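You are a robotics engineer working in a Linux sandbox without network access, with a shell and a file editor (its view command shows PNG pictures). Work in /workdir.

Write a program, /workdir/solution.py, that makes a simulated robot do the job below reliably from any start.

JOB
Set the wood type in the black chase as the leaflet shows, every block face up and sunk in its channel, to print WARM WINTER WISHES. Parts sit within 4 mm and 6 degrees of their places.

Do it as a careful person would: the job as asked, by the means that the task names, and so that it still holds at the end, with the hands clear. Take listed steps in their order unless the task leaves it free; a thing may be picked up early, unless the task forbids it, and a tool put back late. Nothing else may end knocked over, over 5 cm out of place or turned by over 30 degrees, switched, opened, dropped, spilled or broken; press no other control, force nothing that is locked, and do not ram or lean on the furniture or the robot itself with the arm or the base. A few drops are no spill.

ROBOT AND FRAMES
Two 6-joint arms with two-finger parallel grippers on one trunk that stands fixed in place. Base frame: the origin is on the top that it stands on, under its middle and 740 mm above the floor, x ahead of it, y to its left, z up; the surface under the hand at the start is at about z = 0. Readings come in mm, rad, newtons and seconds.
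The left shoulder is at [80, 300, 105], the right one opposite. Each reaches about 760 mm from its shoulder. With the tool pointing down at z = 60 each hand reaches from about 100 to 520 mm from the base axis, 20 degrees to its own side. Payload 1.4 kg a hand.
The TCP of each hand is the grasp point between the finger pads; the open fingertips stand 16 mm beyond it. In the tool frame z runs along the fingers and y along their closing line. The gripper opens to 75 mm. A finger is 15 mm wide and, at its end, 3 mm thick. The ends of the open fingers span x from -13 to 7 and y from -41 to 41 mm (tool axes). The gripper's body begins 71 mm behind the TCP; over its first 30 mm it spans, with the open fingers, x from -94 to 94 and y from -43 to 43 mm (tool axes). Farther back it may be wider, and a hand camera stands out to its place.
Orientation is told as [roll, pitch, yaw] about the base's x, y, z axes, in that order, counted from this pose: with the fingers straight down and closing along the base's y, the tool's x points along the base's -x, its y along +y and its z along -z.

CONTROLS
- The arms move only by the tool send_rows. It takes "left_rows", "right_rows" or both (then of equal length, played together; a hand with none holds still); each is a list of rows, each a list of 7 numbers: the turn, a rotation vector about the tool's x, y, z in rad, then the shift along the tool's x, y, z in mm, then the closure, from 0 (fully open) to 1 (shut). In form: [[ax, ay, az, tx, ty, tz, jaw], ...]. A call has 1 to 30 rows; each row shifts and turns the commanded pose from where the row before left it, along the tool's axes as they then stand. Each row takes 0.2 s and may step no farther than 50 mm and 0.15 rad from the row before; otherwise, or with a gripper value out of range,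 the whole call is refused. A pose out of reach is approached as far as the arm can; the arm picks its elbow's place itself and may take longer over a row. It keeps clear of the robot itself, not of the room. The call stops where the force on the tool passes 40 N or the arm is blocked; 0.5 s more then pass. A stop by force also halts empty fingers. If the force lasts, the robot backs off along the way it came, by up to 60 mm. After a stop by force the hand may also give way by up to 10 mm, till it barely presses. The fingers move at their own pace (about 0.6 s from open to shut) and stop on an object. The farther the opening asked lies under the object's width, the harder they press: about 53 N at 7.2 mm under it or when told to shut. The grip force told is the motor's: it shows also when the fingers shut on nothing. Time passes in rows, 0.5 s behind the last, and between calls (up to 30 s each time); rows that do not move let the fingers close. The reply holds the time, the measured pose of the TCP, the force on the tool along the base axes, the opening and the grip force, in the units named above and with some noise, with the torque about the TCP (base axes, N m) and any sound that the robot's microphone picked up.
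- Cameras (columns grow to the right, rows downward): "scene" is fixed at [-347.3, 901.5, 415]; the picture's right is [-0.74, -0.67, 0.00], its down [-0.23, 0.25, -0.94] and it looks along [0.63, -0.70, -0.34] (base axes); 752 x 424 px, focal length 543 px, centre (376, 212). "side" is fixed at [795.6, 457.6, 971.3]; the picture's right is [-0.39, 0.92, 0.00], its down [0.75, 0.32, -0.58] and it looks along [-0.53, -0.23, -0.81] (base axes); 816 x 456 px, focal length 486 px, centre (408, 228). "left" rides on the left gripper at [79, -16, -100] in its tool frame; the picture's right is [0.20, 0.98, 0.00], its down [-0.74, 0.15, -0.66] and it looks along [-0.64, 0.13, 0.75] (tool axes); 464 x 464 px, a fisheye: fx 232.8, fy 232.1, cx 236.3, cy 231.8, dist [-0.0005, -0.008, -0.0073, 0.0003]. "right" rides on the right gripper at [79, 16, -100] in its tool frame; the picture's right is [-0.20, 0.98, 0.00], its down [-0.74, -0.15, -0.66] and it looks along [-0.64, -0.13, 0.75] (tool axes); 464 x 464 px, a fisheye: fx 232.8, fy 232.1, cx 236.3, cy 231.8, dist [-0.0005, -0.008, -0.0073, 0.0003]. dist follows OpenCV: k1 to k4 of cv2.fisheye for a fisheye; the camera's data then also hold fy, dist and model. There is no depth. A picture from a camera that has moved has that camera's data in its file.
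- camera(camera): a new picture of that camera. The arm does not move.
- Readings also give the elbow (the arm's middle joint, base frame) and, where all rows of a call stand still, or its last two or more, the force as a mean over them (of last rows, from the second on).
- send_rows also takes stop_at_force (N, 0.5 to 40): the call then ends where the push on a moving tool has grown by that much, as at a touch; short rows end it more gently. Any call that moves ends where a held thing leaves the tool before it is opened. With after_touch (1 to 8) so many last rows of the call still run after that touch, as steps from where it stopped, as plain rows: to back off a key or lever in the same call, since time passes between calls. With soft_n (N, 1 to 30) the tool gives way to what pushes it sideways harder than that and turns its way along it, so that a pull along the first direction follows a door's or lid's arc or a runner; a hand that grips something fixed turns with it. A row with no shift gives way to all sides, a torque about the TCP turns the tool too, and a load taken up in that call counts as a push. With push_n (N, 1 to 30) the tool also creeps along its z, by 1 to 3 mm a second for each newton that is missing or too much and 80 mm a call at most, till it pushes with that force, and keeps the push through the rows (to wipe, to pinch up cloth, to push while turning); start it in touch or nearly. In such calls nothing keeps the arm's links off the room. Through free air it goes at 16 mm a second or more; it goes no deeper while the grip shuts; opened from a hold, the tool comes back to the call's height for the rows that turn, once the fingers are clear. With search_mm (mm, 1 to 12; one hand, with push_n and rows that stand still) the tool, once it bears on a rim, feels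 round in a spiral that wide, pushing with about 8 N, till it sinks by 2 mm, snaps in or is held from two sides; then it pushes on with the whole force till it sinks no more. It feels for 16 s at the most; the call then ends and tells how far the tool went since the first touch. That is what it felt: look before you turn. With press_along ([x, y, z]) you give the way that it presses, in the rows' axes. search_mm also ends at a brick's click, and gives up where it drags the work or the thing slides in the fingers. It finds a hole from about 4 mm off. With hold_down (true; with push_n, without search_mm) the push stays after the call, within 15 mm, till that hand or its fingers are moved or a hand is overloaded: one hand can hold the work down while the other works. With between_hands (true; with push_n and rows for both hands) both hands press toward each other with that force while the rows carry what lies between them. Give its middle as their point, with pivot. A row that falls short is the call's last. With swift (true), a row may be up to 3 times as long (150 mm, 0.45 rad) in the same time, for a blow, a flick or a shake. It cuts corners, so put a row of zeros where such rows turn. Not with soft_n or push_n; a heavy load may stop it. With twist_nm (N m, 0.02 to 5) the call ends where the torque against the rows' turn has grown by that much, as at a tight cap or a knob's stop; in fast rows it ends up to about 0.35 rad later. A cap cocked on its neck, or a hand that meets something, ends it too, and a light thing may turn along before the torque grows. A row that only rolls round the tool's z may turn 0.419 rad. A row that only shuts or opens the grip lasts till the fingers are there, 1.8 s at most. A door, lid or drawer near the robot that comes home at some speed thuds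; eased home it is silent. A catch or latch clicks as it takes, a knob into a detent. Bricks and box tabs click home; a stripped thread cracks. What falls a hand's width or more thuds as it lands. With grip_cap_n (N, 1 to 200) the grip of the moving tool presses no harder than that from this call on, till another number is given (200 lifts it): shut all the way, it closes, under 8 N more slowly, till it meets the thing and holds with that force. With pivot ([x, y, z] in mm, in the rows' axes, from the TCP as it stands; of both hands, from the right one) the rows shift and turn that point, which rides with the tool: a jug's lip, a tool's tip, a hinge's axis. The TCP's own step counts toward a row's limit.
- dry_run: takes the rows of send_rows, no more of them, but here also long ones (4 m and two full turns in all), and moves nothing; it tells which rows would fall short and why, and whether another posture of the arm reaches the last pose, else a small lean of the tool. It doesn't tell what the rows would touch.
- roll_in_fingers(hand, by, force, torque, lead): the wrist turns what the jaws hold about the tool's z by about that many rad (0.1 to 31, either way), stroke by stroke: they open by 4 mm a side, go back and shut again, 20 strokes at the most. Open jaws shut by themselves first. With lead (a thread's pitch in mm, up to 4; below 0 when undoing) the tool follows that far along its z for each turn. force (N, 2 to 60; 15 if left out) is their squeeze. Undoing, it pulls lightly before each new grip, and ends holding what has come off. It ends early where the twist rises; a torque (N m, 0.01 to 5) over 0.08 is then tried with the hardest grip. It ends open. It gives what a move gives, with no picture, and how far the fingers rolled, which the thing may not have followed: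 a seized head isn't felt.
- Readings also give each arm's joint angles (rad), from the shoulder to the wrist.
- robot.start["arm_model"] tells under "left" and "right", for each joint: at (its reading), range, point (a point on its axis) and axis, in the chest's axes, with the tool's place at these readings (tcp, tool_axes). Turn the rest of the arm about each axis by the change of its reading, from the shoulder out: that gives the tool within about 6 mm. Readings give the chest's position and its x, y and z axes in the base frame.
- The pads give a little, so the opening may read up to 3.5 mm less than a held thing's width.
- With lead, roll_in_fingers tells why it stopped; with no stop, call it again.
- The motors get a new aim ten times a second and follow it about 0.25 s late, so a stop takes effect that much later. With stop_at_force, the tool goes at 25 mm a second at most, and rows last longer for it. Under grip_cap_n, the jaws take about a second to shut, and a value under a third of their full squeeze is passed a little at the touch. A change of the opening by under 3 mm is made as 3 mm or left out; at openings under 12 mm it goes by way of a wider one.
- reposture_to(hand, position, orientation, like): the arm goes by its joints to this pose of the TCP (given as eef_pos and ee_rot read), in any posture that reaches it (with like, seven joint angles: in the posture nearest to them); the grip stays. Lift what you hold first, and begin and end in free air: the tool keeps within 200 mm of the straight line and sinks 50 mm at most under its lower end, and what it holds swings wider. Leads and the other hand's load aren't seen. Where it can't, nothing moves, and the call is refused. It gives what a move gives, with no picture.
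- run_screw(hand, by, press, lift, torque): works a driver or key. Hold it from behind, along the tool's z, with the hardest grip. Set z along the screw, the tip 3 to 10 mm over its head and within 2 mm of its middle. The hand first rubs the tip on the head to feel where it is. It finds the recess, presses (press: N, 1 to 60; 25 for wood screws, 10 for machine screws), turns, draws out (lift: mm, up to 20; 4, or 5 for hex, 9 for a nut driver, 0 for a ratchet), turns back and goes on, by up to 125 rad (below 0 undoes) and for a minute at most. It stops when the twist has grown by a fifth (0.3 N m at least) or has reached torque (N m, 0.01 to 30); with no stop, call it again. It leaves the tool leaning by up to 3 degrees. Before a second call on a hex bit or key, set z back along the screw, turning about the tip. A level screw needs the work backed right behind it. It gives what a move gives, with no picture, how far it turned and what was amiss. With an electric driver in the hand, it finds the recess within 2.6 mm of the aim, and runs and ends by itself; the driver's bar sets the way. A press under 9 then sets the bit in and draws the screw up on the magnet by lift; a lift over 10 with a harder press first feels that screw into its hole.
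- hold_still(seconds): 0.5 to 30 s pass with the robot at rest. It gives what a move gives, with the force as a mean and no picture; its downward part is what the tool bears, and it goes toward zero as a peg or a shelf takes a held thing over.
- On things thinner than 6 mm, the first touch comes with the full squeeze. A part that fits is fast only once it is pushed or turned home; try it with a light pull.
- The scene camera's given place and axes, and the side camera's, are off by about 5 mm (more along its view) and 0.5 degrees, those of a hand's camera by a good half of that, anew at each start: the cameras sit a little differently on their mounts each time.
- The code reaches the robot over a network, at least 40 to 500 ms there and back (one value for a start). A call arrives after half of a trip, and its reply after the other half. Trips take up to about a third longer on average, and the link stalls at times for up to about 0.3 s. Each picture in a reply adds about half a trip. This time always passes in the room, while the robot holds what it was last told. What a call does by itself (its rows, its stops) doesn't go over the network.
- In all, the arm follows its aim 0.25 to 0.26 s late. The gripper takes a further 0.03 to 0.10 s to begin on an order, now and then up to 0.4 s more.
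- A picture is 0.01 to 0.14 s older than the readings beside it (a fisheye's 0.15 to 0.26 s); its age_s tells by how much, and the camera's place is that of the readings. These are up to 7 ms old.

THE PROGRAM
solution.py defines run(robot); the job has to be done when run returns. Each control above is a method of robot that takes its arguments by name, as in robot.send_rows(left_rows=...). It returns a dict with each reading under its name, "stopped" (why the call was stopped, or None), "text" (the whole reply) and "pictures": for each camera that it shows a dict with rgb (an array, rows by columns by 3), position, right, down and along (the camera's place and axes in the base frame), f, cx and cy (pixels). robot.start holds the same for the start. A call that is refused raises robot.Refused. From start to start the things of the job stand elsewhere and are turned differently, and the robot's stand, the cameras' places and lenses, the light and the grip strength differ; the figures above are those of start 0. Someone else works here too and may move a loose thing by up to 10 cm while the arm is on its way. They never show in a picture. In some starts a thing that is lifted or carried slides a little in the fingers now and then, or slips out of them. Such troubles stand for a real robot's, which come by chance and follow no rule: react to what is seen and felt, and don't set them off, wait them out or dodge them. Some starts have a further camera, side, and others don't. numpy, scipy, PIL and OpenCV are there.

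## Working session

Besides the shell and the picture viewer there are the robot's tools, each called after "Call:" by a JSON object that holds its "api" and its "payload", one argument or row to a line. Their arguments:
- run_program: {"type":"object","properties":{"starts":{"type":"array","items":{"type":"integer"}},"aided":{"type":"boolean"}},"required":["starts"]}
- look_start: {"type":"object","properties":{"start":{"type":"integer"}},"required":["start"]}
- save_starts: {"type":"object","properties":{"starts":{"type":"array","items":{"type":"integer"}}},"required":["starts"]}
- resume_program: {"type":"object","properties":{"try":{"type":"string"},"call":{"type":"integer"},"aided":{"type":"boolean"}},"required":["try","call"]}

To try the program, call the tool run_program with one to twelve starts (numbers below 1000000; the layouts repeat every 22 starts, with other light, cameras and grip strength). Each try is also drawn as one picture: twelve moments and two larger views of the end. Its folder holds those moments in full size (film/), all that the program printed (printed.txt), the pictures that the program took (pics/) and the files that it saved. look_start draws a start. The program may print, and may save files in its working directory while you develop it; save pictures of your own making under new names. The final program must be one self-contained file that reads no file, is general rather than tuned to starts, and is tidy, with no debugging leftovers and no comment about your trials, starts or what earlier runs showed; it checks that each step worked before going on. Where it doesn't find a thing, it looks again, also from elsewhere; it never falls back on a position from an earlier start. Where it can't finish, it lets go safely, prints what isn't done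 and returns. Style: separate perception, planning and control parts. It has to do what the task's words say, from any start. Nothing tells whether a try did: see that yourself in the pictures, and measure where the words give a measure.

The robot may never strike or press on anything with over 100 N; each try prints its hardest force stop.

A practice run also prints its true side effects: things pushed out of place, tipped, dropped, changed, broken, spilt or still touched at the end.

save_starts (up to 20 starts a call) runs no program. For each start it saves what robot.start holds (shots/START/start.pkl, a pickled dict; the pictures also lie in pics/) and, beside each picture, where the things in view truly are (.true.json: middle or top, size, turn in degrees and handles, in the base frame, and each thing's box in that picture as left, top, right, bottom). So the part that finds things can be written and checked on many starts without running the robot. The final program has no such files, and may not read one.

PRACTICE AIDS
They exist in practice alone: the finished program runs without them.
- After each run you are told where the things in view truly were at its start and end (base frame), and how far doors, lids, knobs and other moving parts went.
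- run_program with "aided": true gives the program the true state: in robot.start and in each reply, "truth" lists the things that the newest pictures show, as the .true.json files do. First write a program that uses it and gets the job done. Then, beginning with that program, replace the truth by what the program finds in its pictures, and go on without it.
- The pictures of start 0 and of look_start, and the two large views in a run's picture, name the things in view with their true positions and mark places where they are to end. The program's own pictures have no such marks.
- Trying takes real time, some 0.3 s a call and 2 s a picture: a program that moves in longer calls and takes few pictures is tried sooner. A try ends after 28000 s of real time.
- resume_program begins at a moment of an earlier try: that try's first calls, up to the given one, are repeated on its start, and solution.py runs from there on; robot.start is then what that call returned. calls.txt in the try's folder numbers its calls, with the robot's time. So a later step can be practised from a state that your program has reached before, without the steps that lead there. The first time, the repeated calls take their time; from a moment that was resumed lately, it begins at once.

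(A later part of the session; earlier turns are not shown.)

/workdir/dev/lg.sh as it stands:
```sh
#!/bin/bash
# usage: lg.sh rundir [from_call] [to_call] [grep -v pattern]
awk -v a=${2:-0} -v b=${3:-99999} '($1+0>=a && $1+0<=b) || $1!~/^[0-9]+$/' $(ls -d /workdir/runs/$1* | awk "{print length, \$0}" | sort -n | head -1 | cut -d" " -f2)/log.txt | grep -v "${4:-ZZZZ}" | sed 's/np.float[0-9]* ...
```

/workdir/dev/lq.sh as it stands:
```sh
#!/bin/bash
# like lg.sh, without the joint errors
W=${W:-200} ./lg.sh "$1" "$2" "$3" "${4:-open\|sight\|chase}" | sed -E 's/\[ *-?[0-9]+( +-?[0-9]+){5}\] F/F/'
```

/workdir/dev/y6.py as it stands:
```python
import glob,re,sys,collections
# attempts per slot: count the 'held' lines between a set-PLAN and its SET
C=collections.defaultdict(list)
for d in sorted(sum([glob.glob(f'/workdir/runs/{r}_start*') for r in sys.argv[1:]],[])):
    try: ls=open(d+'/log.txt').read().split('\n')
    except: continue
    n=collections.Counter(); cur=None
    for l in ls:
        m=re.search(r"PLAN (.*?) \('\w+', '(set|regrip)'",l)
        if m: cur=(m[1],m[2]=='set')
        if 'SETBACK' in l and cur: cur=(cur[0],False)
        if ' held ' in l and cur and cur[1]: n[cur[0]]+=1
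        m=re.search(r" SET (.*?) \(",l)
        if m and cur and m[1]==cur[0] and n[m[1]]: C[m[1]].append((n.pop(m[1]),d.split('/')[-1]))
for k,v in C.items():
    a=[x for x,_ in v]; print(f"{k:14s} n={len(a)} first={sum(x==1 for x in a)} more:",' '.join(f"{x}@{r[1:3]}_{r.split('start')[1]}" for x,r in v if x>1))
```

Call:
{"api": "run_program", "payload": {
  "starts": [103,104,105,106,107,111,112,113],
  "aided": true
}}

```text
start 103: the program ran to its end; ended at 1535 s after 1140 calls; force stops 0; side effects: none; picture: runs/036_start103/film.png
truly, at the start (base frame, mm): diamond border block middle [472.0, 538.0, 12.0], turned -120.0 degrees; diamond border block middle [431.0, -98.0, 12.0], turned -88.0 degrees; star block middle [233.0, -211.0, 12.0], turned -85.0 degrees; letter w block middle [377.0, 36.0, 12.0], turned -72.0 degrees; letter a block middle [105.0, 97.0, 12.0], turned 63.0 degrees; letter r block middle [306.0, 524.0, 12.0], turned 157.0 degrees; letter m block middle [322.0, 458.0, 12.0], turned -82.0 degrees; star block middle [287.0, -12.0, 12.0], turned 175.0 degrees; letter w block middle [266.0, 638.0, 12.0], turned -165.0 degrees; letter i block middle [219.0, -62.0, 12.0], turned 152.0 degrees; letter n block middle [293.0, 71.0, 12.0], turned -101.0 degrees; letter t block middle [201.0, 40.0, 12.0], turned 67.0 degrees; letter e block middle [217.0, 462.0, 12.0], turned -27.0 degrees; letter r block middle [137.0, 576.0, 12.0], turned 91.0 degrees; letter w block middle [324.0, 388.0, 12.0], turned 31.0 degrees; letter i block middle [153.0, 205.0, 12.0], turned -58.0 degrees
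truly, at the end (base frame, mm): diamond border block middle [437.0, 219.0, 15.0], turned 90.0 degrees; diamond border block middle [233.0, 221.0, 15.0], turned 90.0 degrees; star block middle [391.0, 305.0, 15.0], turned -90.0 degrees; letter w block middle [336.0, 151.0, 15.0], turned -90.0 degrees; letter a block middle [391.0, 205.0, 15.0], turned -90.0 degrees; letter r block middle [335.0, 296.0, 15.0], turned -90.0 degrees; letter m block middle [390.0, 273.0, 15.0], turned -90.0 degrees; star block middle [391.0, 135.0, 15.0], turned 90.0 degrees; letter w block middle [280.0, 158.0, 15.0], turned -90.0 degrees; letter i block middle [335.0, 181.0, 15.0], turned 90.0 degrees; letter n block middle [335.0, 206.0, 15.0], turned -90.0 degrees; letter t block middle [335.0, 240.0, 15.0], turned -89.0 degrees; letter e block middle [335.0, 268.0, 15.0], turned -90.0 degrees; letter r block middle [391.0, 238.0, 15.0], turned -90.0 degrees; letter w block middle [391.0, 168.0, 15.0], turned -90.0 degrees; letter i block middle [280.0, 188.0, 15.0], turned 90.0 degrees
near border: the right arm stopped short: stopped in row 12 (right hand): the held thing left the tool; the commanded pose is now the measured one; trying again
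near border: the block is not in the fingers; trying again
R of WINTER: the block does not go in; trying again
R of WINTER: the block does not go in; trying again
The form is set.

start 104: the program ran to its end; ended at 1154 s after 798 calls; force stops 0; side effects: none; picture: runs/036_start104/film.png
truly, at the start (base frame, mm): diamond border block middle [524.0, 482.0, 12.0], turned 45.0 degrees; diamond border block middle [261.0, -342.0, 12.0], turned -147.0 degrees; star block middle [133.0, 208.0, 12.0], turned -30.0 degrees; letter w block middle [242.0, -97.0, 12.0], turned 49.0 degrees; letter a block middle [378.0, -153.0, 12.0], turned -131.0 degrees; letter r block middle [116.0, 425.0, 12.0], turned -143.0 degrees; letter m block middle [355.0, 447.0, 12.0], turned 73.0 degrees; star block middle [394.0, -79.0, 12.0], turned 163.0 degrees; letter w block middle [286.0, 301.0, 12.0], turned -126.0 degrees; letter i block middle [342.0, -52.0, 12.0], turned -12.0 degrees; letter n block middle [114.0, -116.0, 12.0], turned -163.0 degrees; letter t block middle [463.0, -158.0, 12.0], turned -62.0 degrees; letter e block middle [46.0, 171.0, 12.0], turned -12.0 degrees; letter r block middle [155.0, 564.0, 12.0], turned 15.0 degrees; letter w block middle [336.0, 372.0, 12.0], turned 179.0 degrees; letter i block middle [97.0, 516.0, 12.0], turned -94.0 degrees
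truly, at the end (base frame, mm): diamond border block middle [438.0, 119.0, 15.0], turned -90.0 degrees; diamond border block middle [232.0, 120.0, 15.0], turned -90.0 degrees; star block middle [390.0, 205.0, 15.0], turned -90.0 degrees; letter w block middle [390.0, 68.0, 15.0], turned -90.0 degrees; letter a block middle [390.0, 105.0, 15.0], turned -90.0 degrees; letter r block middle [335.0, 196.0, 15.0], turned -90.0 degrees; letter m block middle [390.0, 173.0, 15.0], turned -90.0 degrees; star block middle [390.0, 35.0, 15.0], turned -90.0 degrees; letter w block middle [335.0, 51.0, 15.0], turned -90.0 degrees; letter i block middle [280.0, 88.0, 15.0], turned 90.0 degrees; letter n block middle [335.0, 106.0, 15.0], turned -90.0 degrees; letter t block middle [334.0, 141.0, 15.0], turned -90.0 degrees; letter e block middle [279.0, 164.0, 15.0], turned -90.0 degrees; letter r block middle [390.0, 138.0, 15.0], turned -90.0 degrees; letter w block middle [279.0, 58.0, 15.0], turned -90.0 degrees; letter i block middle [335.0, 81.0, 15.0], turned 90.0 degrees
The form is set.

start 105: the program ran to its end; ended at 1038 s after 791 calls; force stops 0; side effects: none; picture: runs/036_start105/film.png
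truly, at the start (base frame, mm): diamond border block middle [544.0, 314.0, 12.0], turned 159.0 degrees; diamond border block middle [466.0, -359.0, 12.0], turned -79.0 degrees; star block middle [198.0, -394.0, 12.0], turned -33.0 degrees; letter w block middle [373.0, -371.0, 12.0], turned -66.0 degrees; letter a block middle [306.0, -133.0, 12.0], turned 172.0 degrees; letter r block middle [274.0, 303.0, 12.0], turned 177.0 degrees; letter m block middle [182.0, 258.0, 12.0], turned -105.0 degrees; star block middle [120.0, -171.0, 12.0], turned -64.0 degrees; letter w block middle [394.0, 288.0, 12.0], turned 100.0 degrees; letter i block middle [246.0, -273.0, 12.0], turned 97.0 degrees; letter n block middle [149.0, -302.0, 12.0], turned -127.0 degrees; letter t block middle [324.0, -224.0, 12.0], turned -68.0 degrees; letter e block middle [86.0, 105.0, 12.0], turned 53.0 degrees; letter r block middle [148.0, 123.0, 12.0], turned -178.0 degrees; letter w block middle [366.0, 443.0, 12.0], turned -145.0 degrees; letter i block middle [182.0, 347.0, 12.0], turned 106.0 degrees
truly, at the end (base frame, mm): diamond border block middle [437.0, 19.0, 15.0], turned 90.0 degrees; diamond border block middle [233.0, 19.0, 15.0], turned 90.0 degrees; star block middle [390.0, -65.0, 15.0], turned 90.0 degrees; letter w block middle [334.0, -49.0, 15.0], turned -90.0 degrees; letter a block middle [390.0, 5.0, 15.0], turned -90.0 degrees; letter r block middle [334.0, 96.0, 15.0], turned -91.0 degrees; letter m block middle [390.0, 73.0, 15.0], turned -90.0 degrees; star block middle [390.0, 105.0, 15.0], turned 90.0 degrees; letter w block middle [390.0, -32.0, 15.0], turned -90.0 degrees; letter i block middle [334.0, -19.0, 15.0], turned -90.0 degrees; letter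 n block middle [334.0, 6.0, 15.0], turned -90.0 degrees; letter t block middle [334.0, 40.0, 15.0], turned -90.0 degrees; letter e block middle [279.0, 64.0, 15.0], turned -90.0 degrees; letter r block middle [390.0, 38.0, 15.0], turned -90.0 degrees; letter w block middle [280.0, -42.0, 15.0], turned -90.0 degrees; letter i block middle [279.0, -12.0, 15.0], turned -90.0 degrees
M of *WARM*: no free way leads there; trying again
The form is set.

start 106: the program ran to its end; ended at 1231 s after 879 calls; force stops 0; side effects: none; picture: runs/036_start106/film.png
truly, at the start (base frame, mm): diamond border block middle [461.0, 397.0, 12.0], turned -101.0 degrees; diamond border block middle [421.0, -306.0, 12.0], turned -14.0 degrees; star block middle [105.0, 2.0, 12.0], turned -45.0 degrees; letter w block middle [105.0, 113.0, 12.0], turned 132.0 degrees; letter a block middle [449.0, -121.0, 12.0], turned -62.0 degrees; letter r block middle [300.0, 291.0, 12.0], turned 0.0 degrees; letter m block middle [303.0, 507.0, 12.0], turned -8.0 degrees; star block middle [241.0, -43.0, 12.0], turned -158.0 degrees; letter w block middle [581.0, 387.0, 12.0], turned 101.0 degrees; letter i block middle [209.0, -201.0, 12.0], turned 107.0 degrees; letter n block middle [373.0, -108.0, 12.0], turned -178.0 degrees; letter t block middle [180.0, -129.0, 12.0], turned 160.0 degrees; letter e block middle [125.0, 238.0, 12.0], turned 128.0 degrees; letter r block middle [350.0, 416.0, 12.0], turned -41.0 degrees; letter w block middle [236.0, 420.0, 12.0], turned 24.0 degrees; letter i block middle [219.0, 540.0, 12.0], turned -149.0 degrees
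truly, at the end (base frame, mm): diamond border block middle [436.0, 119.0, 15.0], turned -90.0 degrees; diamond border block middle [233.0, 119.0, 15.0], turned 90.0 degrees; star block middle [390.0, 35.0, 15.0], turned -90.0 degrees; letter w block middle [334.0, 51.0, 15.0], turned -90.0 degrees; letter a block middle [390.0, 105.0, 15.0], turned -90.0 degrees; letter r block middle [390.0, 138.0, 15.0], turned -90.0 degrees; letter m block middle [390.0, 173.0, 15.0], turned -90.0 degrees; star block middle [390.0, 205.0, 15.0], turned -90.0 degrees; letter w block middle [280.0, 58.0, 15.0], turned -90.0 degrees; letter i block middle [334.0, 81.0, 15.0], turned 90.0 degrees; letter n block middle [335.0, 106.0, 15.0], turned -90.0 degrees; letter t block middle [334.0, 141.0, 15.0], turned -90.0 degrees; letter e block middle [280.0, 164.0, 15.0], turned -90.0 degrees; letter r block middle [334.0, 196.0, 15.0], turned -90.0 degrees; letter w block middle [390.0, 68.0, 15.0], turned -90.0 degrees; letter i block middle [279.0, 88.0, 15.0], turned -90.0 degrees
The form is set.

start 107: the program ran to its end; ended at 954 s after 736 calls; force stops 0; side effects: none; picture: runs/036_start107/film.png
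truly, at the start (base frame, mm): diamond border block middle [509.0, 320.0, 12.0], turned -32.0 degrees; diamond border block middle [606.0, -321.0, 12.0], turned -62.0 degrees; star block middle [156.0, -136.0, 12.0], turned -134.0 degrees; letter w block middle [311.0, -346.0, 12.0], turned -148.0 degrees; letter a block middle [274.0, -439.0, 12.0], turned 51.0 degrees; letter r block middle [435.0, 194.0, 12.0], turned -177.0 degrees; letter m block middle [221.0, 327.0, 12.0], turned 29.0 degrees; star block middle [479.0, -262.0, 12.0], turned 78.0 degrees; letter w block middle [192.0, 181.0, 12.0], turned -150.0 degrees; letter i block middle [169.0, -408.0, 12.0], turned -163.0 degrees; letter n block middle [381.0, -289.0, 12.0], turned -145.0 degrees; letter t block middle [289.0, -238.0, 12.0], turned 132.0 degrees; letter e block middle [134.0, -67.0, 12.0], turned -14.0 degrees; letter r block middle [85.0, 123.0, 12.0], turned -36.0 degrees; letter w block middle [364.0, 181.0, 12.0], turned -60.0 degrees; letter i block middle [374.0, 277.0, 12.0], turned 163.0 degrees
truly, at the end (base frame, mm): diamond border block middle [437.0, -31.0, 15.0], turned -90.0 degrees; diamond border block middle [232.0, -31.0, 15.0], turned 90.0 degrees; star block middle [390.0, -115.0, 15.0], turned -90.0 degrees; letter w block middle [390.0, -82.0, 15.0], turned -90.0 degrees; letter a block middle [390.0, -45.0, 15.0], turned -90.0 degrees; letter r block middle [335.0, 46.0, 15.0], turned -90.0 degrees; letter m block middle [390.0, 23.0, 15.0], turned -90.0 degrees; star block middle [391.0, 55.0, 15.0], turned -90.0 degrees; letter w block middle [336.0, -99.0, 15.0], turned -90.0 degrees; letter i block middle [334.0, -69.0, 15.0], turned -90.0 degrees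; letter n block middle [334.0, -44.0, 15.0], turned -90.0 degrees; letter t block middle [335.0, -9.0, 15.0], turned -89.0 degrees; letter e block middle [335.0, 18.0, 15.0], turned -90.0 degrees; letter r block middle [390.0, -12.0, 15.0], turned -90.0 degrees; letter w block middle [280.0, -92.0, 15.0], turned -90.0 degrees; letter i block middle [280.0, -62.0, 15.0], turned 90.0 degrees
The form is set.

start 111: the program ran to its end; ended at 1116 s after 870 calls; force stops 0; side effects: none; picture: runs/036_start111/film.png
truly, at the start (base frame, mm): diamond border block middle [543.0, 380.0, 12.0], turned 179.0 degrees; diamond border block middle [399.0, -280.0, 12.0], turned -57.0 degrees; star block middle [298.0, -277.0, 12.0], turned 35.0 degrees; letter w block middle [355.0, -65.0, 12.0], turned 114.0 degrees; letter a block middle [233.0, -182.0, 12.0], turned 38.0 degrees; letter r block middle [284.0, 448.0, 12.0], turned 153.0 degrees; letter m block middle [203.0, 404.0, 12.0], turned 4.0 degrees; star block middle [451.0, -107.0, 12.0], turned -67.0 degrees; letter w block middle [347.0, 360.0, 12.0], turned -98.0 degrees; letter i block middle [108.0, -167.0, 12.0], turned -178.0 degrees; letter n block middle [34.0, -109.0, 12.0], turned -107.0 degrees; letter t block middle [447.0, -32.0, 12.0], turned -148.0 degrees; letter e block middle [429.0, 333.0, 12.0], turned -61.0 degrees; letter r block middle [319.0, 506.0, 12.0], turned 116.0 degrees; letter w block middle [477.0, 474.0, 12.0], turned -73.0 degrees; letter i block middle [398.0, 489.0, 12.0], turned 57.0 degrees
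truly, at the end (base frame, mm): diamond border block middle [437.0, 119.0, 15.0], turned 90.0 degrees; diamond border block middle [233.0, 119.0, 15.0], turned 90.0 degrees; star block middle [390.0, 35.0, 15.0], turned 90.0 degrees; letter w block middle [279.0, 58.0, 15.0], turned -90.0 degrees; letter a block middle [390.0, 105.0, 15.0], turned -90.0 degrees; letter r block middle [391.0, 138.0, 15.0], turned -90.0 degrees; letter m block middle [391.0, 173.0, 15.0], turned -90.0 degrees; star block middle [391.0, 205.0, 15.0], turned 90.0 degrees; letter w block middle [390.0, 68.0, 15.0], turned -90.0 degrees; letter i block middle [280.0, 88.0, 15.0], turned 90.0 degrees; letter n block middle [335.0, 106.0, 15.0], turned -90.0 degrees; letter t block middle [334.0, 140.0, 15.0], turned -90.0 degrees; letter e block middle [335.0, 168.0, 15.0], turned -91.0 degrees; letter r block middle [335.0, 196.0, 15.0], turned -91.0 degrees; letter w block middle [336.0, 51.0, 15.0], turned -90.0 degrees; letter i block middle [335.0, 81.0, 15.0], turned -90.0 degrees
I of WINTER: the block is not in the fingers; trying again
R of WINTER: the block does not go in; trying again
The form is set.

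start 112: the program ran to its end; ended at 1037 s after 781 calls; force stops 0; side effects: none; picture: runs/036_start112/film.png
truly, at the start (base frame, mm): diamond border block middle [441.0, 146.0, 12.0], turned -95.0 degrees; diamond border block middle [442.0, -314.0, 12.0], turned -88.0 degrees; star block middle [216.0, -359.0, 12.0], turned -124.0 degrees; letter w block middle [522.0, -382.0, 12.0], turned -61.0 degrees; letter a block middle [327.0, -322.0, 12.0], turned 50.0 degrees; letter r block middle [358.0, 355.0, 12.0], turned -155.0 degrees; letter m block middle [327.0, 280.0, 12.0], turned -74.0 degrees; star block middle [211.0, -236.0, 12.0], turned 69.0 degrees; letter w block middle [343.0, 110.0, 12.0], turned -32.0 degrees; letter i block middle [364.0, -456.0, 12.0], turned 172.0 degrees; letter n block middle [267.0, -417.0, 12.0], turned 26.0 degrees; letter t block middle [143.0, -160.0, 12.0], turned 163.0 degrees; letter e block middle [82.0, -118.0, 12.0], turned 10.0 degrees; letter r block middle [68.0, 125.0, 12.0], turned 141.0 degrees; letter w block middle [226.0, 125.0, 12.0], turned -172.0 degrees; letter i block middle [151.0, 35.0, 12.0], turned 99.0 degrees
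truly, at the end (base frame, mm): diamond border block middle [233.0, -80.0, 15.0], turned -90.0 degrees; diamond border block middle [437.0, -81.0, 15.0], turned -90.0 degrees; star block middle [390.0, 5.0, 15.0], turned -90.0 degrees; letter w block middle [279.0, -142.0, 15.0], turned -90.0 degrees; letter a block middle [391.0, -95.0, 15.0], turned -90.0 degrees; letter r block middle [335.0, -4.0, 15.0], turned -90.0 degrees; letter m block middle [391.0, -27.0, 15.0], turned -90.0 degrees; star block middle [391.0, -165.0, 15.0], turned 90.0 degrees; letter w block middle [335.0, -149.0, 15.0], turned -90.0 degrees; letter i block middle [334.0, -119.0, 15.0], turned -90.0 degrees; letter n block middle [334.0, -94.0, 15.0], turned -90.0 degrees; letter t block middle [336.0, -59.0, 15.0], turned -90.0 degrees; letter e block middle [280.0, -36.0, 15.0], turned -90.0 degrees; letter r block middle [391.0, -62.0, 15.0], turned -90.0 degrees; letter w block middle [390.0, -132.0, 15.0], turned -90.0 degrees; letter i block middle [280.0, -112.0, 15.0], turned 90.0 degrees
The form is set.

start 113: the program ran to its end; ended at 1126 s after 792 calls; force stops 0; side effects: none; picture: runs/036_start113/film.png
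truly, at the start (base frame, mm): diamond border block middle [408.0, 126.0, 12.0], turned -4.0 degrees; diamond border block middle [520.0, -508.0, 12.0], turned 105.0 degrees; star block middle [67.0, -443.0, 12.0], turned 20.0 degrees; letter w block middle [272.0, -385.0, 12.0], turned 116.0 degrees; letter a block middle [164.0, -376.0, 12.0], turned 120.0 degrees; letter r block middle [157.0, -120.0, 12.0], turned -126.0 degrees; letter m block middle [219.0, 67.0, 12.0], turned 127.0 degrees; star block middle [332.0, -517.0, 12.0], turned -122.0 degrees; letter w block middle [186.0, 145.0, 12.0], turned 5.0 degrees; letter i block middle [351.0, -361.0, 12.0], turned 115.0 degrees; letter n block middle [143.0, -267.0, 12.0], turned 163.0 degrees; letter t block middle [303.0, -450.0, 12.0], turned -125.0 degrees; letter e block middle [195.0, 219.0, 12.0], turned -81.0 degrees; letter r block middle [223.0, -15.0, 12.0], turned -70.0 degrees; letter w block middle [461.0, 29.0, 12.0], turned -175.0 degrees; letter i block middle [85.0, -70.0, 12.0], turned 170.0 degrees
truly, at the end (base frame, mm): diamond border block middle [233.0, -181.0, 15.0], turned -90.0 degrees; diamond border block middle [437.0, -181.0, 15.0], turned -90.0 degrees; star block middle [390.0, -95.0, 15.0], turned -90.0 degrees; letter w block middle [391.0, -232.0, 15.0], turned -90.0 degrees; letter a block middle [391.0, -195.0, 15.0], turned -90.0 degrees; letter r block middle [391.0, -162.0, 15.0], turned -91.0 degrees; letter m block middle [390.0, -127.0, 15.0], turned -90.0 degrees; star block middle [390.0, -265.0, 15.0], turned -90.0 degrees; letter w block middle [336.0, -249.0, 15.0], turned -90.0 degrees; letter i block middle [335.0, -219.0, 15.0], turned -90.0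 degrees; letter n block middle [336.0, -194.0, 15.0], turned -90.0 degrees; letter t block middle [335.0, -159.0, 15.0], turned -90.0 degrees; letter e block middle [280.0, -136.0, 15.0], turned -90.0 degrees; letter r block middle [335.0, -104.0, 15.0], turned -90.0 degrees; letter w block middle [279.0, -242.0, 15.0], turned -90.0 degrees; letter i block middle [280.0, -212.0, 15.0], turned 90.0 degrees
The form is set.
```

```bash
cd /workdir/dev; grep -n "SETBACK" ../runs/036_start{103,105,111}/log.txt | cut -c1-200; python3 y6.py 036 | tail -15
```

```text
../runs/036_start103/log.txt:163: 136  213.8 SETBACK <run_path>.Setback: the right arm stopped short: stopped in row 12 (right hand): the held thing left the tool; the commanded pose is now the measur
../runs/036_start103/log.txt:209: 172  284.1 SETBACK <run_path>.Setback: the block is not in the fingers
../runs/036_start103/log.txt:807: 769 1055.8 SETBACK <run_path>.Jammed: the block does not go in
../runs/036_start103/log.txt:876: 829 1127.8 SETBACK <run_path>.Jammed: the block does not go in
../runs/036_start105/log.txt:277: 231  328.9 SETBACK <run_path>.Blocked: no free way leads there
../runs/036_start111/log.txt:435: 386  522.8 SETBACK <run_path>.Setback: the block is not in the fingers
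../runs/036_start111/log.txt:632: 568  739.8 SETBACK <run_path>.Jammed: the block does not go in
W of *WARM*    n=8 first=8 more: 
A of *WARM*    n=8 first=8 more: 
R of *WARM*    n=8 first=7 more: 2@36_103
M of *WARM*    n=8 first=7 more: 2@36_103
W of WINTER    n=8 first=8 more: 
I of WINTER    n=8 first=8 more: 
N of WINTER    n=8 first=8 more: 
T of WINTER    n=8 first=8 more: 
E of WINTER    n=8 first=8 more: 
R of WINTER    n=8 first=5 more: 8@36_103 5@36_111 2@36_113
W of WISHES    n=8 first=8 more: 
I of WISHES    n=8 first=7 more: 2@36_112
S of WISHES    n=16 first=16 more: 
H of WISHES    n=8 first=7 more: 2@36_103
E of WISHES    n=8 first=8 more: 
```

```bash
cd /workdir/dev; ./lq.sh 036_start103 715 900 "open\|chase" | cut -c1-190 | head -150
```

```text
 715 992.2 mv l 13 [291. 526. 53.] err [ 4.1 -0.7 -3.4] F [-3.7, -3.5, -1.0] w 74.9 
 716 992.2 sight R ((0.131), (1.0), '(-0.7 -4.5 0.7 | 1.4 0.7 -0.4)')
 716 992.2 sight R ((0.133), (1.0), '(0.2 0.2 0.2 | 0.6 0.0 -0.2)')
 719 995.6 mv l 2 [293. 530. 43.] err [ 3.9 -0.4 -3. ] F [0.0, 0.0, 2.4] w 51.9 
 721 997.4 mv l 1 [291. 529. 43.] err [ 2.8 -1.6 -4.3] F [3.2, 3.2, -0.3] w 51.9 T
 723 999.1 mv l 1 [290. 530. 43.] err [ 2.7 -1.5 -5.4] F [3.1, 1.5, -0.3] w 51.9 T
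 725 1000.6 mv l 3 [291. 531. 25.] err [ 2.2 0.2 -2.5] F [-0.5, -0.4, 0.3] w 51.9 
 727 1002.4 mv l 1 [290. 529. 25.] err [ 2.2 -1. -3. ] F [2.8, 2.5, -0.5] w 51.9 T
 729 1004.1 mv l 1 [291. 530. 26.] err [ 3.6 -0.7 -3.5] F [0.6, -0.6, -1.1] w 51.9 T
 732 1007.7 mv l 6 [294. 529. 62.] err [ 3.3 -1. -3.4] F [1.2, 0.4, -3.6] w 32.8 
 734 1012.6 mv l 19 [328. 299. 65.] err [ 2.8 -3.8 -0.4] F [3.2, 1.6, -0.2] w 32.8 
 735 1012.6 sight R ((0.192), (0.97), '(0.5 -0.3 1.8 | -0.0 0.7 -0.3)')
 735 1012.6 sight R ((0.181), (0.97), '(-2.0 -0.5 -1.0 | -0.3 4.5 -0.2)')
 735 1012.6 sight R ((0.181), (0.97), '(-0.3 -0.1 -0.4 | -0.2 0.4 0.1)')
 735 1012.6 sight R ((0.147), (0.97), '(0.8 0.1 0.9 | -0.3 2.6 -0.2)')
 735 1012.6 held R True (-1.3 -0.4 0.1 | -0.1 0.3 -0.3) nominal (0.6 -0.4 1.7 | -0.1 0.3 -0.3)
 737 1014.8 mv l 3 [325. 306. 53.] err [ 2. -2.6 -4.1] F [-2.0, -0.4, 0.2] w 32.8 
 739 1016.6 mv l 1 [325. 309. 59.] err [ 2.6 -1.2 0.8] F [2.5, -0.7, -0.9] w 32.8 T
 741 1018.4 mv l 1 [323. 309. 58.] err [ 1.5 -0.9 0.4] F [0.4, -0.9, -0.7] w 32.8 T
 742 1019.8 mv l 3 [326. 310. 42.] err [ 3.2 1.4 -1.7] F [0.1, -0.7, 3.1] w 32.8 T
 743 1024.0 mv l 17 [323. 297. 41.] err [-1.3 2.8 8.3] F [1.2, 3.3, 7.7] w 32.8 T
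 745 1026.3 mv l 4 [325. 297. 64.] err [ 2.5 -0.3 -1.2] F [0.0, -0.6, -2.3] w 32.8 T
 747 1028.2 mv l 4 [327. 299. 63.] err [ 3.1 -1.3 -2.2] F [-2.0, -2.0, -1.2] w 32.8 
 748 1028.2 sight R ((0.172), (0.97), '(0.9 0.0 0.9 | -0.0 0.4 0.2)')
 748 1028.2 sight R ((0.178), (0.97), '(0.1 -0.0 -0.1 | -0.1 2.4 0.2)')
 748 1028.2 sight R ((0.183), (0.97), '(-0.2 0.0 -0.4 | -0.1 2.9 0.0)')
 748 1028.2 sight R ((0.188), (0.97), '(-0.0 0.0 0.2 | 0.0 -0.5 0.4)')
 748 1028.2 held R True (0.6 -0.0 0.4 | -0.0 0.4 0.2) nominal (1.2 -0.5 2.0 | -0.1 0.7 -0.1)
 750 1030.5 mv l 3 [327. 310. 52.] err [ 3.1 -0.2 -4.5] F [1.4, -2.3, 1.3] w 32.8 
 752 1032.2 mv l 1 [327. 311. 57.] err [ 3.9 0.6 -1.5] F [3.6, -0.2, 0.4] w 32.8 T
 754 1034.0 mv l 1 [325. 310. 58.] err [ 3.3 -0.6 -0.7] F [-0.1, 1.2, -2.9] w 32.8 T
 755 1035.4 mv l 3 [327. 312. 43.] err [ 3.2 1.1 -0.7] F [0.3, -0.7, 4.2] w 32.8 T
 756 1039.6 mv l 17 [328. 298. 40.] err [3.9 1.9 7.4] F [-4.9, 1.3, 6.7] w 32.8 T
 758 1042.0 mv l 4 [330. 298. 63.] err [ 2.9 0.3 -1.7] F [-0.3, 1.0, -2.8] w 32.8 T
 760 1043.8 mv l 4 [327. 302. 65.] err [ 3.1 -0.4 0.7] F [-0.3, -1.0, -1.9] w 32.8 
 761 1043.8 sight R ((0.189), (0.97), '(0.5 0.2 0.6 | -0.0 0.6 -0.2)')
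 761 1043.8 sight R ((0.188), (0.97), '(-1.8 -0.0 -2.0 | -0.3 4.7 -0.1)')
 761 1043.8 sight R ((0.189), (0.97), '(-1.2 -0.1 -1.7 | -0.1 2.4 0.0)')
 761 1043.8 sight R ((0.208), (0.97), '(-0.6 -0.1 -0.5 | -0.2 -0.3 0.3)')
 761 1043.8 held R True (0.3 0.1 0.3 | -0.0 0.6 -0.2) nominal (1.5 -0.3 2.3 | -0.1 1.4 -0.3)
 763 1046.1 mv l 3 [325. 310. 54.] err [ 2.8 -1.2 -3. ] F [0.2, 0.4, 1.2] w 32.8 
 765 1047.8 mv l 1 [323. 311. 57.] err [ 1.4 -0.6 -0.7] F [1.4, 0.0, -2.3] w 32.8 T
 766 1049.2 mv l 3 [325. 308. 42.] err [ 2.1 -2.6 -1.3] F [-1.2, 0.5, 2.3] w 32.8 T
 767 1053.4 mv l 17 [322. 299. 41.] err [-1.7 2.3 8.1] F [1.2, 1.0, 8.0] w 32.8 T
 769 1055.8 mv l 4 [324. 298. 62.] err [ 1.6 -0.8 -1.9] F [0.9, -0.4, -1.9] w 32.8 T
 769 1055.8 SETBACK <run_path>.Jammed: the block does not go in
 770 1057.0 mv l 2 [325. 297. 63.] err [ 1.2 -0.2 -0.9] F [0.0, -0.6, -2.7] w 32.8 T
 771 1057.8 anchor left [-3. 12. 11. -8. 5. 3.]
 773 1061.8 mv l 14 [325. 400. 64.] err [-1.8 1.4 -0.1] F [-3.6, -1.3, -1.0] w 32.8 
 774 1061.8 sight R ((0.187), (0.97), '(0.5 0.1 0.7 | -0.0 0.5 -0.2)')
 774 1061.8 sight R ((0.182), (0.97), '(-1.1 0.0 -1.0 | 0.1 3.1 -0.0)')
 774 1061.8 sight R ((0.18), (0.97), '(-0.8 0.0 -1.0 | 0.4 2.1 -0.0)')
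 774 1061.8 sight R ((0.189), (0.97), '(-0.5 -0.1 -0.5 | 0.5 -0.6 0.4)')
 774 1061.8 held R True (0.3 0.0 0.3 | -0.0 0.5 -0.2) nominal (1.8 -0.3 2.6 | -0.2 1.9 -0.6)
 776 1064.8 mv l 6 [324. 398. 26.] err [-2.4 -0.8 -0.3] F [0.1, 0.7, 1.3] w 32.8 
 777 1066.0 mv l 2 [323. 399. 25.] err [-3.5 0.6 1.7] F [0.2, 0.4, 4.1] w 32.8 T
 779 1068.8 mv l 5 [322. 399. 56.] err [-1.9 -0.5 0.2] F [-1.7, -1.0, -2.4] w 45.6 T
 781 1069.9 sight E None
 781 1069.9 sight E None
 781 1069.9 sight E ((0.125), (0.97), '(-0.2 0.3 -0.3 | 0.8 1.7 0.7)')
 781 1069.9 sight E ((0.127), (0.97), '(0.4 0.2 -0.2 | -0.0 0.4 0.1)')
 781 1069.9 SET E of WINTER (-7.6 0.0 0.0 | 0.0 0.0 0.0)
 781 1069.9 PLAN R of WINTER ('left', 'set', (1.2), '(320.2 398.6 11.5 | 0.0 0.0 -164.7)', '->', '(322.5 300.7 15.2 | 0.0 0.0 -89.0)', 'grip', '(0.7 0.0 15.9 | 180.0 8.6 0.0)')
 783 1072.7 mv l 5 [317. 399. 57.] err [-2.3 0.9 0. ] F [3.5, -0.1, 0.5] w 74.9 
 784 1072.7 sight R ((0.124), (1.0), '(-1.5 -0.2 0.9 | 0.3 1.4 -0.1)')
 784 1072.7 sight R ((0.131), (1.0), '(-0.4 -0.0 -0.2 | -0.1 0.5 -0.1)')
 787 1075.8 mv l 3 [318. 399. 47.] err [-0.7 0.7 -0.3] F [-0.2, -0.6, 1.9] w 51.9 
 789 1077.4 mv l 4 [319. 399. 27.] err [-2.2 -0.2 -1.2] F [0.4, 0.8, 1.7] w 51.9 
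 791 1079.2 mv l 1 [319. 398. 27.] err [-3. -0.7 -1.6] F [3.3, 0.9, 0.5] w 51.9 T
 793 1081.0 mv l 1 [322. 402. 30.] err [-0.9 2.3 0.9] F [0.6, -1.3, -2.6] w 51.9 T
 795 1082.8 mv l 1 [322. 400. 28.] err [-0.7 1.2 -0.8] F [-0.7, -0.7, 2.0] w 51.9 T
 798 1085.8 mv l 6 [320. 399. 65.] err [-1.8 -1.1 -1.1] F [0.2, 0.9, -3.3] w 32.8 
 800 1089.7 mv l 14 [322. 302. 67.] err [-0.4 1.6 0.4] F [3.2, 1.7, -0.3] w 32.8 
 801 1089.7 sight R ((0.217), (0.97), '(0.8 -0.1 0.2 | 0.0 -0.1 0.2)')
 801 1089.7 sight R ((0.215), (0.97), '(1.5 0.0 0.9 | 0.3 -1.4 -0.2)')
 801 1089.7 sight R ((0.232), (0.97), '(1.2 0.2 1.0 | 0.9 -0.2 -1.2)')
 801 1089.7 sight R ((0.265), (0.97), '(0.3 -0.0 0.6 | -0.1 -0.9 -0.1)')
 801 1089.7 held R True (0.6 -0.1 -0.0 | 0.0 -0.1 0.2) nominal (1.1 -0.1 1.0 | 0.0 -0.1 0.2)
 803 1092.1 mv l 3 [321. 312. 57.] err [-0.8 -0.7 -1.7] F [-1.6, 0.1, 1.6] w 32.8 
 804 1093.5 mv l 3 [320. 313. 45.] err [-2.5 0.1 -0.1] F [0.4, -1.0, 0.5] w 32.8 T
 805 1097.7 mv l 17 [318. 297. 43.] err [-4.7 3.6 10. ] F [2.1, -0.3, 8.5] w 32.8 T
 807 1100.0 mv l 4 [317. 296. 66.] err [-1.3 -0.3 -0.7] F [0.2, -1.0, -2.9] w 32.8 T
 809 1101.9 mv l 4 [321. 301. 64.] err [-1.9 1.5 -2. ] F [-3.4, -1.0, -0.8] w 32.8 
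 810 1101.9 sight R ((0.223), (0.97), '(1.1 0.0 1.0 | 0.0 -0.1 0.1)')
 810 1101.9 sight R ((0.227), (0.97), '(1.0 -0.0 1.0 | 0.1 -0.8 0.1)')
 810 1101.9 sight R ((0.221), (0.97), '(0.8 0.1 0.8 | 0.1 -0.4 -0.3)')
 810 1101.9 sight R ((0.277), (0.97), '(0.3 -0.1 0.5 | 0.2 -0.8 -0.1)')
 810 1101.9 held R True (0.6 -0.1 0.5 | 0.0 -0.1 0.1) nominal (1.6 -0.2 1.4 | 0.0 -0.2 0.2)
 812 1104.1 mv l 3 [322. 317. 55.] err [-1.3 2.1 -2.6] F [0.6, -0.6, 1.4] w 32.8 
 814 1105.9 mv l 1 [323. 314. 59.] err [-1.7 0.4 -0.1] F [2.8, 0.3, 1.2] w 32.8 T
 815 1107.3 mv l 3 [322. 314. 45.] err [-1.6 -0.7 0.3] F [-1.6, 0.5, 4.1] w 32.8 T
 816 1111.5 mv l 17 [326. 302. 42.] err [2.9 6.9 9. ] F [-4.2, 1.5, 6.4] w 32.8 T
 818 1113.9 mv l 4 [326. 299. 67.] err [-0.5 -2.8 -0.2] F [0.1, 1.0, -2.2] w 32.8 T
 820 1115.8 mv l 4 [322. 303. 65.] err [-1.4 1.2 -1.4] F [-3.6, -1.3, -2.2] w 32.8 
 821 1115.8 sight R ((0.231), (0.97), '(1.1 0.2 1.0 | -0.0 0.1 -0.1)')
 821 1115.8 sight R ((0.23), (0.97), '(0.8 0.1 0.8 | 0.0 -0.0 -0.1)')
 821 1115.8 sight R ((0.236), (0.97), '(0.0 -0.0 0.1 | -0.2 -0.1 -0.2)')
 821 1115.8 sight R None
 821 1115.8 held R True (0.6 0.1 0.5 | -0.0 0.1 -0.1) nominal (2.2 -0.1 1.9 | 0.0 -0.0 0.1)
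 823 1118.1 mv l 3 [320. 315. 55.] err [-1.7 0.4 -2.7] F [-1.9, 0.2, 0.1] w 32.8 
 825 1119.9 mv l 1 [323. 316. 58.] err [ 0.5 1.4 -0.7] F [1.9, 0.0, -1.6] w 32.8 T
 826 1121.2 mv l 3 [320. 315. 45.] err [-2.2 -0.3 0.4] F [1.1, 0.0, 3.7] w 32.8 T
 827 1125.4 mv l 17 [319. 298. 43.] err [-3.6 2.8 9.9] F [2.8, -1.0, 7.1] w 32.8 T
 829 1127.8 mv l 4 [318. 297. 66.] err [-1.5 -0.8 -0.4] F [1.3, -0.4, -2.5] w 32.8 T
 829 1127.8 SETBACK <run_path>.Jammed: the block does not go in
 830 1129.0 mv l 2 [318. 297. 66.] err [ 0.3 -0.2 -0.3] F [0.6, -0.2, -1.9] w 32.8 T
 831 1129.8 anchor left [ -2. 11. 14. -13. 11. -2.]
 833 1132.5 mv l 7 [243. 402. 67.] err [-0.6 -0.5 1.2] F [3.5, 0.8, 1.0] w 32.8 
 834 1132.5 sight R ((0.239), (0.97), '(0.4 -0.2 0.5 | 0.0 0.2 -0.0)')
 834 1132.5 sight R ((0.235), (0.97), '(-0.4 -0.1 -0.2 | 0.8 0.9 -0.3)')
 834 1132.5 sight R ((0.227), (0.97), '(-0.3 0.1 -0.2 | 0.9 0.1 -0.4)')
 834 1132.5 sight R ((0.264), (0.97), '(-0.4 0.0 -0.1 | 1.0 -1.1 -0.6)')
 834 1132.5 held R True (0.2 -0.2 0.2 | 0.0 0.2 -0.0) nominal (2.4 -0.3 2.1 | 0.0 0.2 0.1)
 836 1135.5 mv l 6 [242. 403. 28.] err [-1.8 0.5 -0.2] F [1.1, -1.2, 2.9] w 32.8 
 837 1136.6 mv l 2 [242. 403. 28.] err [-1.7 0.3 3.2] F [0.1, -0.3, 6.2] w 32.8 T
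 839 1139.4 mv l 5 [242. 399. 57.] err [-0.3 -0.8 -0.1] F [0.2, 1.6, -3.9] w 45.6 T
 841 1140.6 sight E None
 841 1140.6 sight E None
 843 1143.6 mv l 6 [317. 372. 97.] err [-1.5 1.4 -0.1] F [-0.2, 0.9, -1.1] w 74.9 
 844 1143.6 sight E ((0.188), (0.98), '(6.7 0.3 -0.2 | -0.0 0.0 0.1)')
 844 1143.6 sight E ((0.195), (0.98), '(6.3 -0.2 0.3 | -2.8 2.3 0.1)')
 844 1143.6 sight E ((0.17), (0.98), '(0.1 0.3 0.0 | 1.9 0.0 -0.3)')
 844 1143.6 sight E ((0.193), (0.98), '(0.1 0.0 0.1 | 0.2 -0.2 -0.4)')
 844 1143.6 SET E of WINTER (-0.9 -0.0 0.0 | 0.0 0.0 0.0)
 844 1143.6 PLAN R of WINTER ('left', 'set', (0.3), '(242.0 401.2 11.5 | 0.0 0.0 -89.6)', '->', '(323.6 298.8 15.2 | 0.0 0.0 -89.3)', 'grip', '(1.0 0.0 15.0 | 180.0 0.0 180.0)')
 847 1151.9 mv l 29 [241. 401. 58.] err [-1.1 0.3 1.6] F [2.1, 1.5, 0.1] w 74.9 
 848 1151.9 sight R ((0.11), (1.0), '(-0.1 0.5 1.5 | -0.8 -2.4 -0.6)')
 848 1151.9 sight R ((0.107), (1.0), '(-0.1 -0.3 0.3 | -1.2 -0.5 -0.5)')
 851 1155.1 mv l 3 [241. 400. 47.] err [-1.7 -0.3 0. ] F [-0.8, -0.2, 1.0] w 51.9 
 853 1156.8 mv l 4 [240. 400. 26.] err [-1.9 0.1 -2.2] F [0.5, 0.4, 1.2] w 51.9 
 855 1158.5 mv l 1 [242. 401. 30.] err [-0.9 0.6 0.8] F [0.2, 0.9, -2.8] w 51.9 T
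 858 1162.1 mv l 6 [242. 401. 71.] err [-1.3 0.5 0.7] F [0.4, 0.1, -3.5] w 32.8 
 860 1164.6 mv l 7 [323. 298. 69.] err [-0.9 -0.3 -0.7] F [-3.5, 0.9, -1.5] w 32.8 
 861 1164.6 sight R ((0.145), (0.97), '(-1.1 0.6 1.0 | -0.0 -0.6 0.9)')
 861 1164.6 sight R ((0.129), (0.97), '(-0.0 0.5 -0.1 | -0.7 -2.7 0.7)')
 861 1164.6 held R True (-0.7 0.7 0.4 | -0.0 -0.6 0.9) nominal (-0.2 0.7 -3.1 | -0.0 -0.6 0.9)
 863 1166.4 mv l 3 [323. 304. 61.] err [-1.8 1. -1.1] F [0.0, -0.5, 1.0] w 32.8 
 865 1168.1 mv l 1 [326. 302. 62.] err [ 1.3 -0.4 0.1] F [-3.3, 0.5, -1.8] w 32.8 T
 866 1169.5 mv l 3 [322. 305. 48.] err [-2.2 1.8 -0.8] F [-0.8, -1.0, 1.5] w 32.8 T
 867 1173.7 mv l 17 [321. 294. 46.] err [-3.9 4. 9.9] F [2.5, 0.4, 7.7] w 32.8 T
 869 1176.1 mv l 4 [319. 295. 70.] err [-1.4 0.6 0.2] F [0.0, -0.3, -3.0] w 32.8 T
 871 1178.0 mv l 4 [323. 298. 70.] err [-1.2 1.6 0.2] F [-3.6, -0.4, -0.7] w 32.8 
 872 1178.0 sight R ((0.135), (0.97), '(-0.2 -0.0 0.5 | -0.0 -0.4 -0.1)')
 872 1178.0 sight R ((0.13), (0.97), '(0.8 -0.0 -0.5 | -0.2 -2.2 -0.0)')
 872 1178.0 held R True (-0.1 -0.0 0.3 | -0.0 -0.4 -0.1) nominal (-0.2 0.6 -2.9 | -0.0 -1.1 0.8)
 874 1179.8 mv l 3 [323. 305. 60.] err [-1.9 0.3 -1. ] F [-0.3, 0.2, 1.1] w 32.8 
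 876 1181.5 mv l 1 [323. 305. 61.] err [-1.9 0.7 -0.3] F [1.2, -1.9, 0.7] w 32.8 T
 877 1182.9 mv l 3 [322. 305. 47.] err [-2.2 0.4 -1. ] F [-0.9, 1.5, 2.4] w 32.8 T
 878 1187.1 mv l 17 [326. 295. 36.] err [1.2 3.7 0.8] F [-3.9, 0.4, -0.7] w 32.8 T
 879 1188.1 mv l 1 [324. 299. 37.] err [-0.4 0.8 1.8] F [4.1, -2.2, 0.0] w 32.8 T
```

```bash
cd /workdir/dev; cat y6.py; cat tr.py; cat trace.py | head -90
```

```text
import glob,re,sys,collections
# attempts per slot: count the 'held' lines between a set-PLAN and its SET
C=collections.defaultdict(list)
for d in sorted(sum([glob.glob(f'/workdir/runs/{r}_start*') for r in sys.argv[1:]],[])):
    try: ls=open(d+'/log.txt').read().split('\n')
    except: continue
    n=collections.Counter(); cur=None
    for l in ls:
        m=re.search(r"PLAN (.*?) \('\w+', '(set|regrip)'",l)
        if m: cur=(m[1],m[2]=='set')
        if 'SETBACK' in l and cur: cur=(cur[0],False)
        if ' held ' in l and cur and cur[1]: n[cur[0]]+=1
        m=re.search(r" SET (.*?) \(",l)
        if m and cur and m[1]==cur[0] and n[m[1]]: C[m[1]].append((n.pop(m[1]),d.split('/')[-1]))
for k,v in C.items():
    a=[x for x,_ in v]; print(f"{k:14s} n={len(a)} first={sum(x==1 for x in a)} more:",' '.join(f"{x}@{r[1:3]}_{r.split('start')[1]}" for x,r in v if x>1))
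import geo,pickle,glob,time
from sol import *
np.set_printoptions(linewidth=200,suppress=True,precision=2)
def load(run):
    "views by call"
    d=sorted(glob.glob(f'/workdir/runs/{run}*'),key=len)[0]; D=pickle.load(open(d+'/trace.pkl','rb'))
    V={}; models={}
    for e in D:
        if e[0]=='view':
            _,call,side,pic,op,err=e[:6]
            if pic['rgb'].ndim<3: pic['rgb']=cv2.imdecode(pic['rgb'],1)
            if side not in models:
                st=geo.start(12); m=ArmModel(side,st['pictures'][side],read_pose(st,side)); m.lens=Lens(pic); models[side]=m; m.cast=1; m.cast=colour_cast(m.view(pic,75))
            V[call]=e
    last={e[2]:e[5] for e in V.values()}
    for s,m in models.items(): m.set_errors(last[s]); m.fingers=True
    return D,models,{c:models[e[2]].view(e[3],e[4]) for c,e in V.items()}
def show(v): return (np.clip(v.image,0,1)*255).astype(np.uint8).copy()


# ---------------- practice-only tracing ----------------
import pickle as _pk, time as _tm, functools as _ft, traceback as _tb
__import__("warnings").simplefilter("ignore"); np.set_printoptions(linewidth=220, suppress=True, precision=2)
_F = open("log.txt", "w"); _D = []; _S = dict(calls=0, t=0.0, pics=0, truth=None)
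def _out(*a): print("%4d %6.1f" % (_S["calls"], _S["t"]), *a, file=_F, flush=True)
def _p(T): return None if T is None else "(%.1f %.1f %.1f | %.1f %.1f %.1f)" % (*T[:3, 3], *np.degrees(Rotation.from_matrix(T[:3, :3]).as_euler("xyz")))
def _wrap(owner, name, after=None, before=None):
    f = owner[name] if isinstance(owner, dict) else getattr(owner, name)
    static = not isinstance(owner, dict) and isinstance(owner.__dict__.get(name), staticmethod)
    @_ft.wraps(f)
    def g(*a, **k):
        if before: before(*a, **k)
        r = f(*a, **k)
        if after: after(r, *a, **k)
        return r
    if isinstance(owner, dict): owner[name] = g
    else: setattr(owner, name, staticmethod(g) if static else g)
class _Robot:
    def __init__(s, r): s.r = r; s.start = r.start; s.Refused = r.Refused
    def __getattr__(s, n):
        def call(**k):
            rd = getattr(s.r, n)(**k); _S["calls"] += 1; _S["t"] = rd.get("time_s", _S["t"])
            if n == "camera": _S["pics"] += 1
            if n == "dry_run":
                _S["calls"] -= _DRY
                if "every row" not in rd["text"]: _out("DRY", rd["text"][:220])
                return rd
            _S["last"] = rd
            if rd.get("stopped") or "out of reach" in rd["text"]: _out("STOP", rd.get("stopped"), rd["text"][:300].replace("\n", " "))
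            else:
                odd = [l for l in rd["text"].split("\n") if l.strip() and not re.match(r"(left|right|time|chest|truth|picture)[ _a-z]*:|.*(taken|joints allow)", l)]
                key = re.sub(r"[-\d.]+", "", " ".join(odd))[:60]
                _S.setdefault("odd", Counter())[key] += 1
                if odd and _S["odd"][key] <= 6: _out("TEXT", " | ".join(odd)[:250])
            return rd
        return call
_G = globals(); _DRY = 0
def _look(v, arm):
    v.call = _S["calls"]
    pic = dict(_S["last"]["pictures"][arm.side]); pic["rgb"] = cv2.imencode(".png", pic["rgb"])[1]
    _D.append(("view", _S["calls"], arm.side, pic, arm.opening, arm.model.errors.copy(), _S["last"].get("truth")))
_wrap(Arm, "look", _look)
def _follow(r, arm, path, rest=1, touches=False):
    e = arm.tool[:3, 3] - arm.model.tool(path[-1])[:3, 3]
    _D.append(("move", _S["calls"], arm.side, path[-1].copy(), arm.joints.copy(), arm.command.copy(), arm.pulling.copy(), touches))
    _out("   mv", arm.side[0], len(path), arm.tool[:3, 3].round(), "err", e.round(1), ((arm.joints - path[-1]) * 1e3).round().astype(int), "F", _S["last"][arm.side + "_force"], "w", arm.opening, "T" if touches else "")
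_wrap(Arm, "follow", _follow)
_wrap(Arm, "set_opening", lambda r, arm, o: _out("   open", o, arm.opening))
_wrap(_G, "search_chase", lambda r, v: _out("search_chase", r and (round(r.misfit, 2), round(r.share, 2), _p(r.pose))))
_wrap(_G, "sight_fingers", lambda r, v, m: _out("fingers", r and (round(r.misfit, 2), to_step(inv(m) @ inv(r.relative)))))
_wrap(_G, "search_leaflet", lambda r, v, c, *a: _out("leaflet", r is not None and _p(inv(c) @ r)))
_wrap(Survey, "calibrate", lambda r, s: _out("calib", _p(s.bench.chase.pose), [(m.errors * np.tile([1, 1, 1, 1e3, 1e3, 1e3], 3) * np.r_[[1] * 6, [1e3] * 3, [1] * 9]).round().astype(int) for m in s.models.values()]))
def _study(r, b, v, m=None):
    if m is None: _out("study", "".join(k.sort.name + ("" if k.sure else "?") for k in b.blocks), "missing", "".join(s.name * n for s, n in b.missing().items()), "doubt", round(b.doubt.sum()))
_wrap(Bench, "study", _study)
_wrap(_G, "verify_block", lambda r, v, s, g: r[1] and _out("MISTAKEN", s.name, _p(g)))
_wrap(Arm, "anchor", lambda r, a: _out("   anchor", a.side, ((a.joints - a.command) * 1e3).round()))
_wrap(Bench, "lose", lambda r, b, k: _out("LOSE", k.sort.name, _p(k.pose)))
def _begin(r, s):
    for k in s.blocks: _out("block", k.sort.name, k.sure, _p(k.pose), len(k.sightings), np.round([x.misfit for x in k.sightings], 2))
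_wrap(Bench, "end_survey", None, lambda b: _begin(None, b))
def _plan(T, p, slot): _out("PLAN", slot.name, T and (T.side, "set" if T.slot else "regrip", round(T.cost, 1), _p(T.block.pose), "->", _p(T.goal), "grip", _p(T.grip.approach)))
_wrap(Planner, "next_transfer", _plan)
def _sb(r, v, sort, guess, *a, **k):
    if _S.get("quiet"): return
    _out("  sight", sort.name, r and (round(r.misfit, 3), round(r.share, 2), _p(inv(guess) @ r.pose)))
    _D.append(("block", v.call if hasattr(v, "call") else _S["calls"], sort.name, r and r.relative, r and r.misfit, a, inv(v.pose) @ guess))
_wrap(_G, "sight_block", _sb)
_wrap(Bench, "study", lambda *a: _S.update(quiet=False), lambda *a: _S.update(quiet=True))
def _sc(r, v, g, *a, **k):
    if "reaches" in k: return
    _out("  chase", r and (round(r.misfit, 2), round(r.share, 2), _p(inv(g) @ r.pose)))
    _D.append(("chase", v.call, r and r.relative, inv(v.pose) @ g, [(b.sort.name, inv(v.pose) @ b.pose) for b in (a[0] if a else [])]))
_wrap(_G, "sight_chase", _sc)
_wrap(Compositor, "bring", lambda r, s, arm, T: _out("  held", T.block.sort.name, r[1], _p(_S["hold"] @ inv(T.hold)), "nominal", _p(T.grip.hold @ inv(T.hold))), lambda s, arm, T: _S.update(hold=T.hold))
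_wrap(Compositor, "inspect", lambda r, s, slot, b: _out("SET", slot.name, _p(inv(slot.pose(slot.packed)) @ inv(s.bench.chase.pose) @ b.pose)))
_wrap(Compositor, "justify", None, lambda *a: _out("JUSTIFY"))
def _proof(r, s):
    _out("PROOF", r)
    for slot in s.bench.slots: _out("  form", slot.name, slot.block and _p(inv(slot.pose()) @ inv(s.bench.chase.pose) @ slot.block.pose))
_wrap(Compositor, "proof", _proof, lambda *a: _out("PROOFING"))
_wrap(Survey, "search_again", None, lambda *a: _out("SEARCH AGAIN"))
_wrap(Survey, "hunt", None, lambda s, p: _out("HUNT", p.round(), "missing", "".join(k.name * n for k, n in s.bench.missing().items())))
def _ff(r, b, views, place):
    _out("FALLEN", r and (r.sort.name, _p(r.pose)), "cpu", round(_tm.process_time() - _S["c0"], 1))
    _D.append(("hunt", [v.call for v in views], place, r and (r.sort.name, r.pose), b.chase.pose, b.leaflet, [(k.sort.name, k.pose, k.sure) for k in b.blocks]))
_wrap(Bench, "find_fallen", _ff, lambda *a: _S.update(c0=_tm.process_time()))
_wrap(_G, "fit_stray", lambda r, e, sort, *a: _out("  stray", sort.name, round(r[0], 2), _p(r[1])))
```

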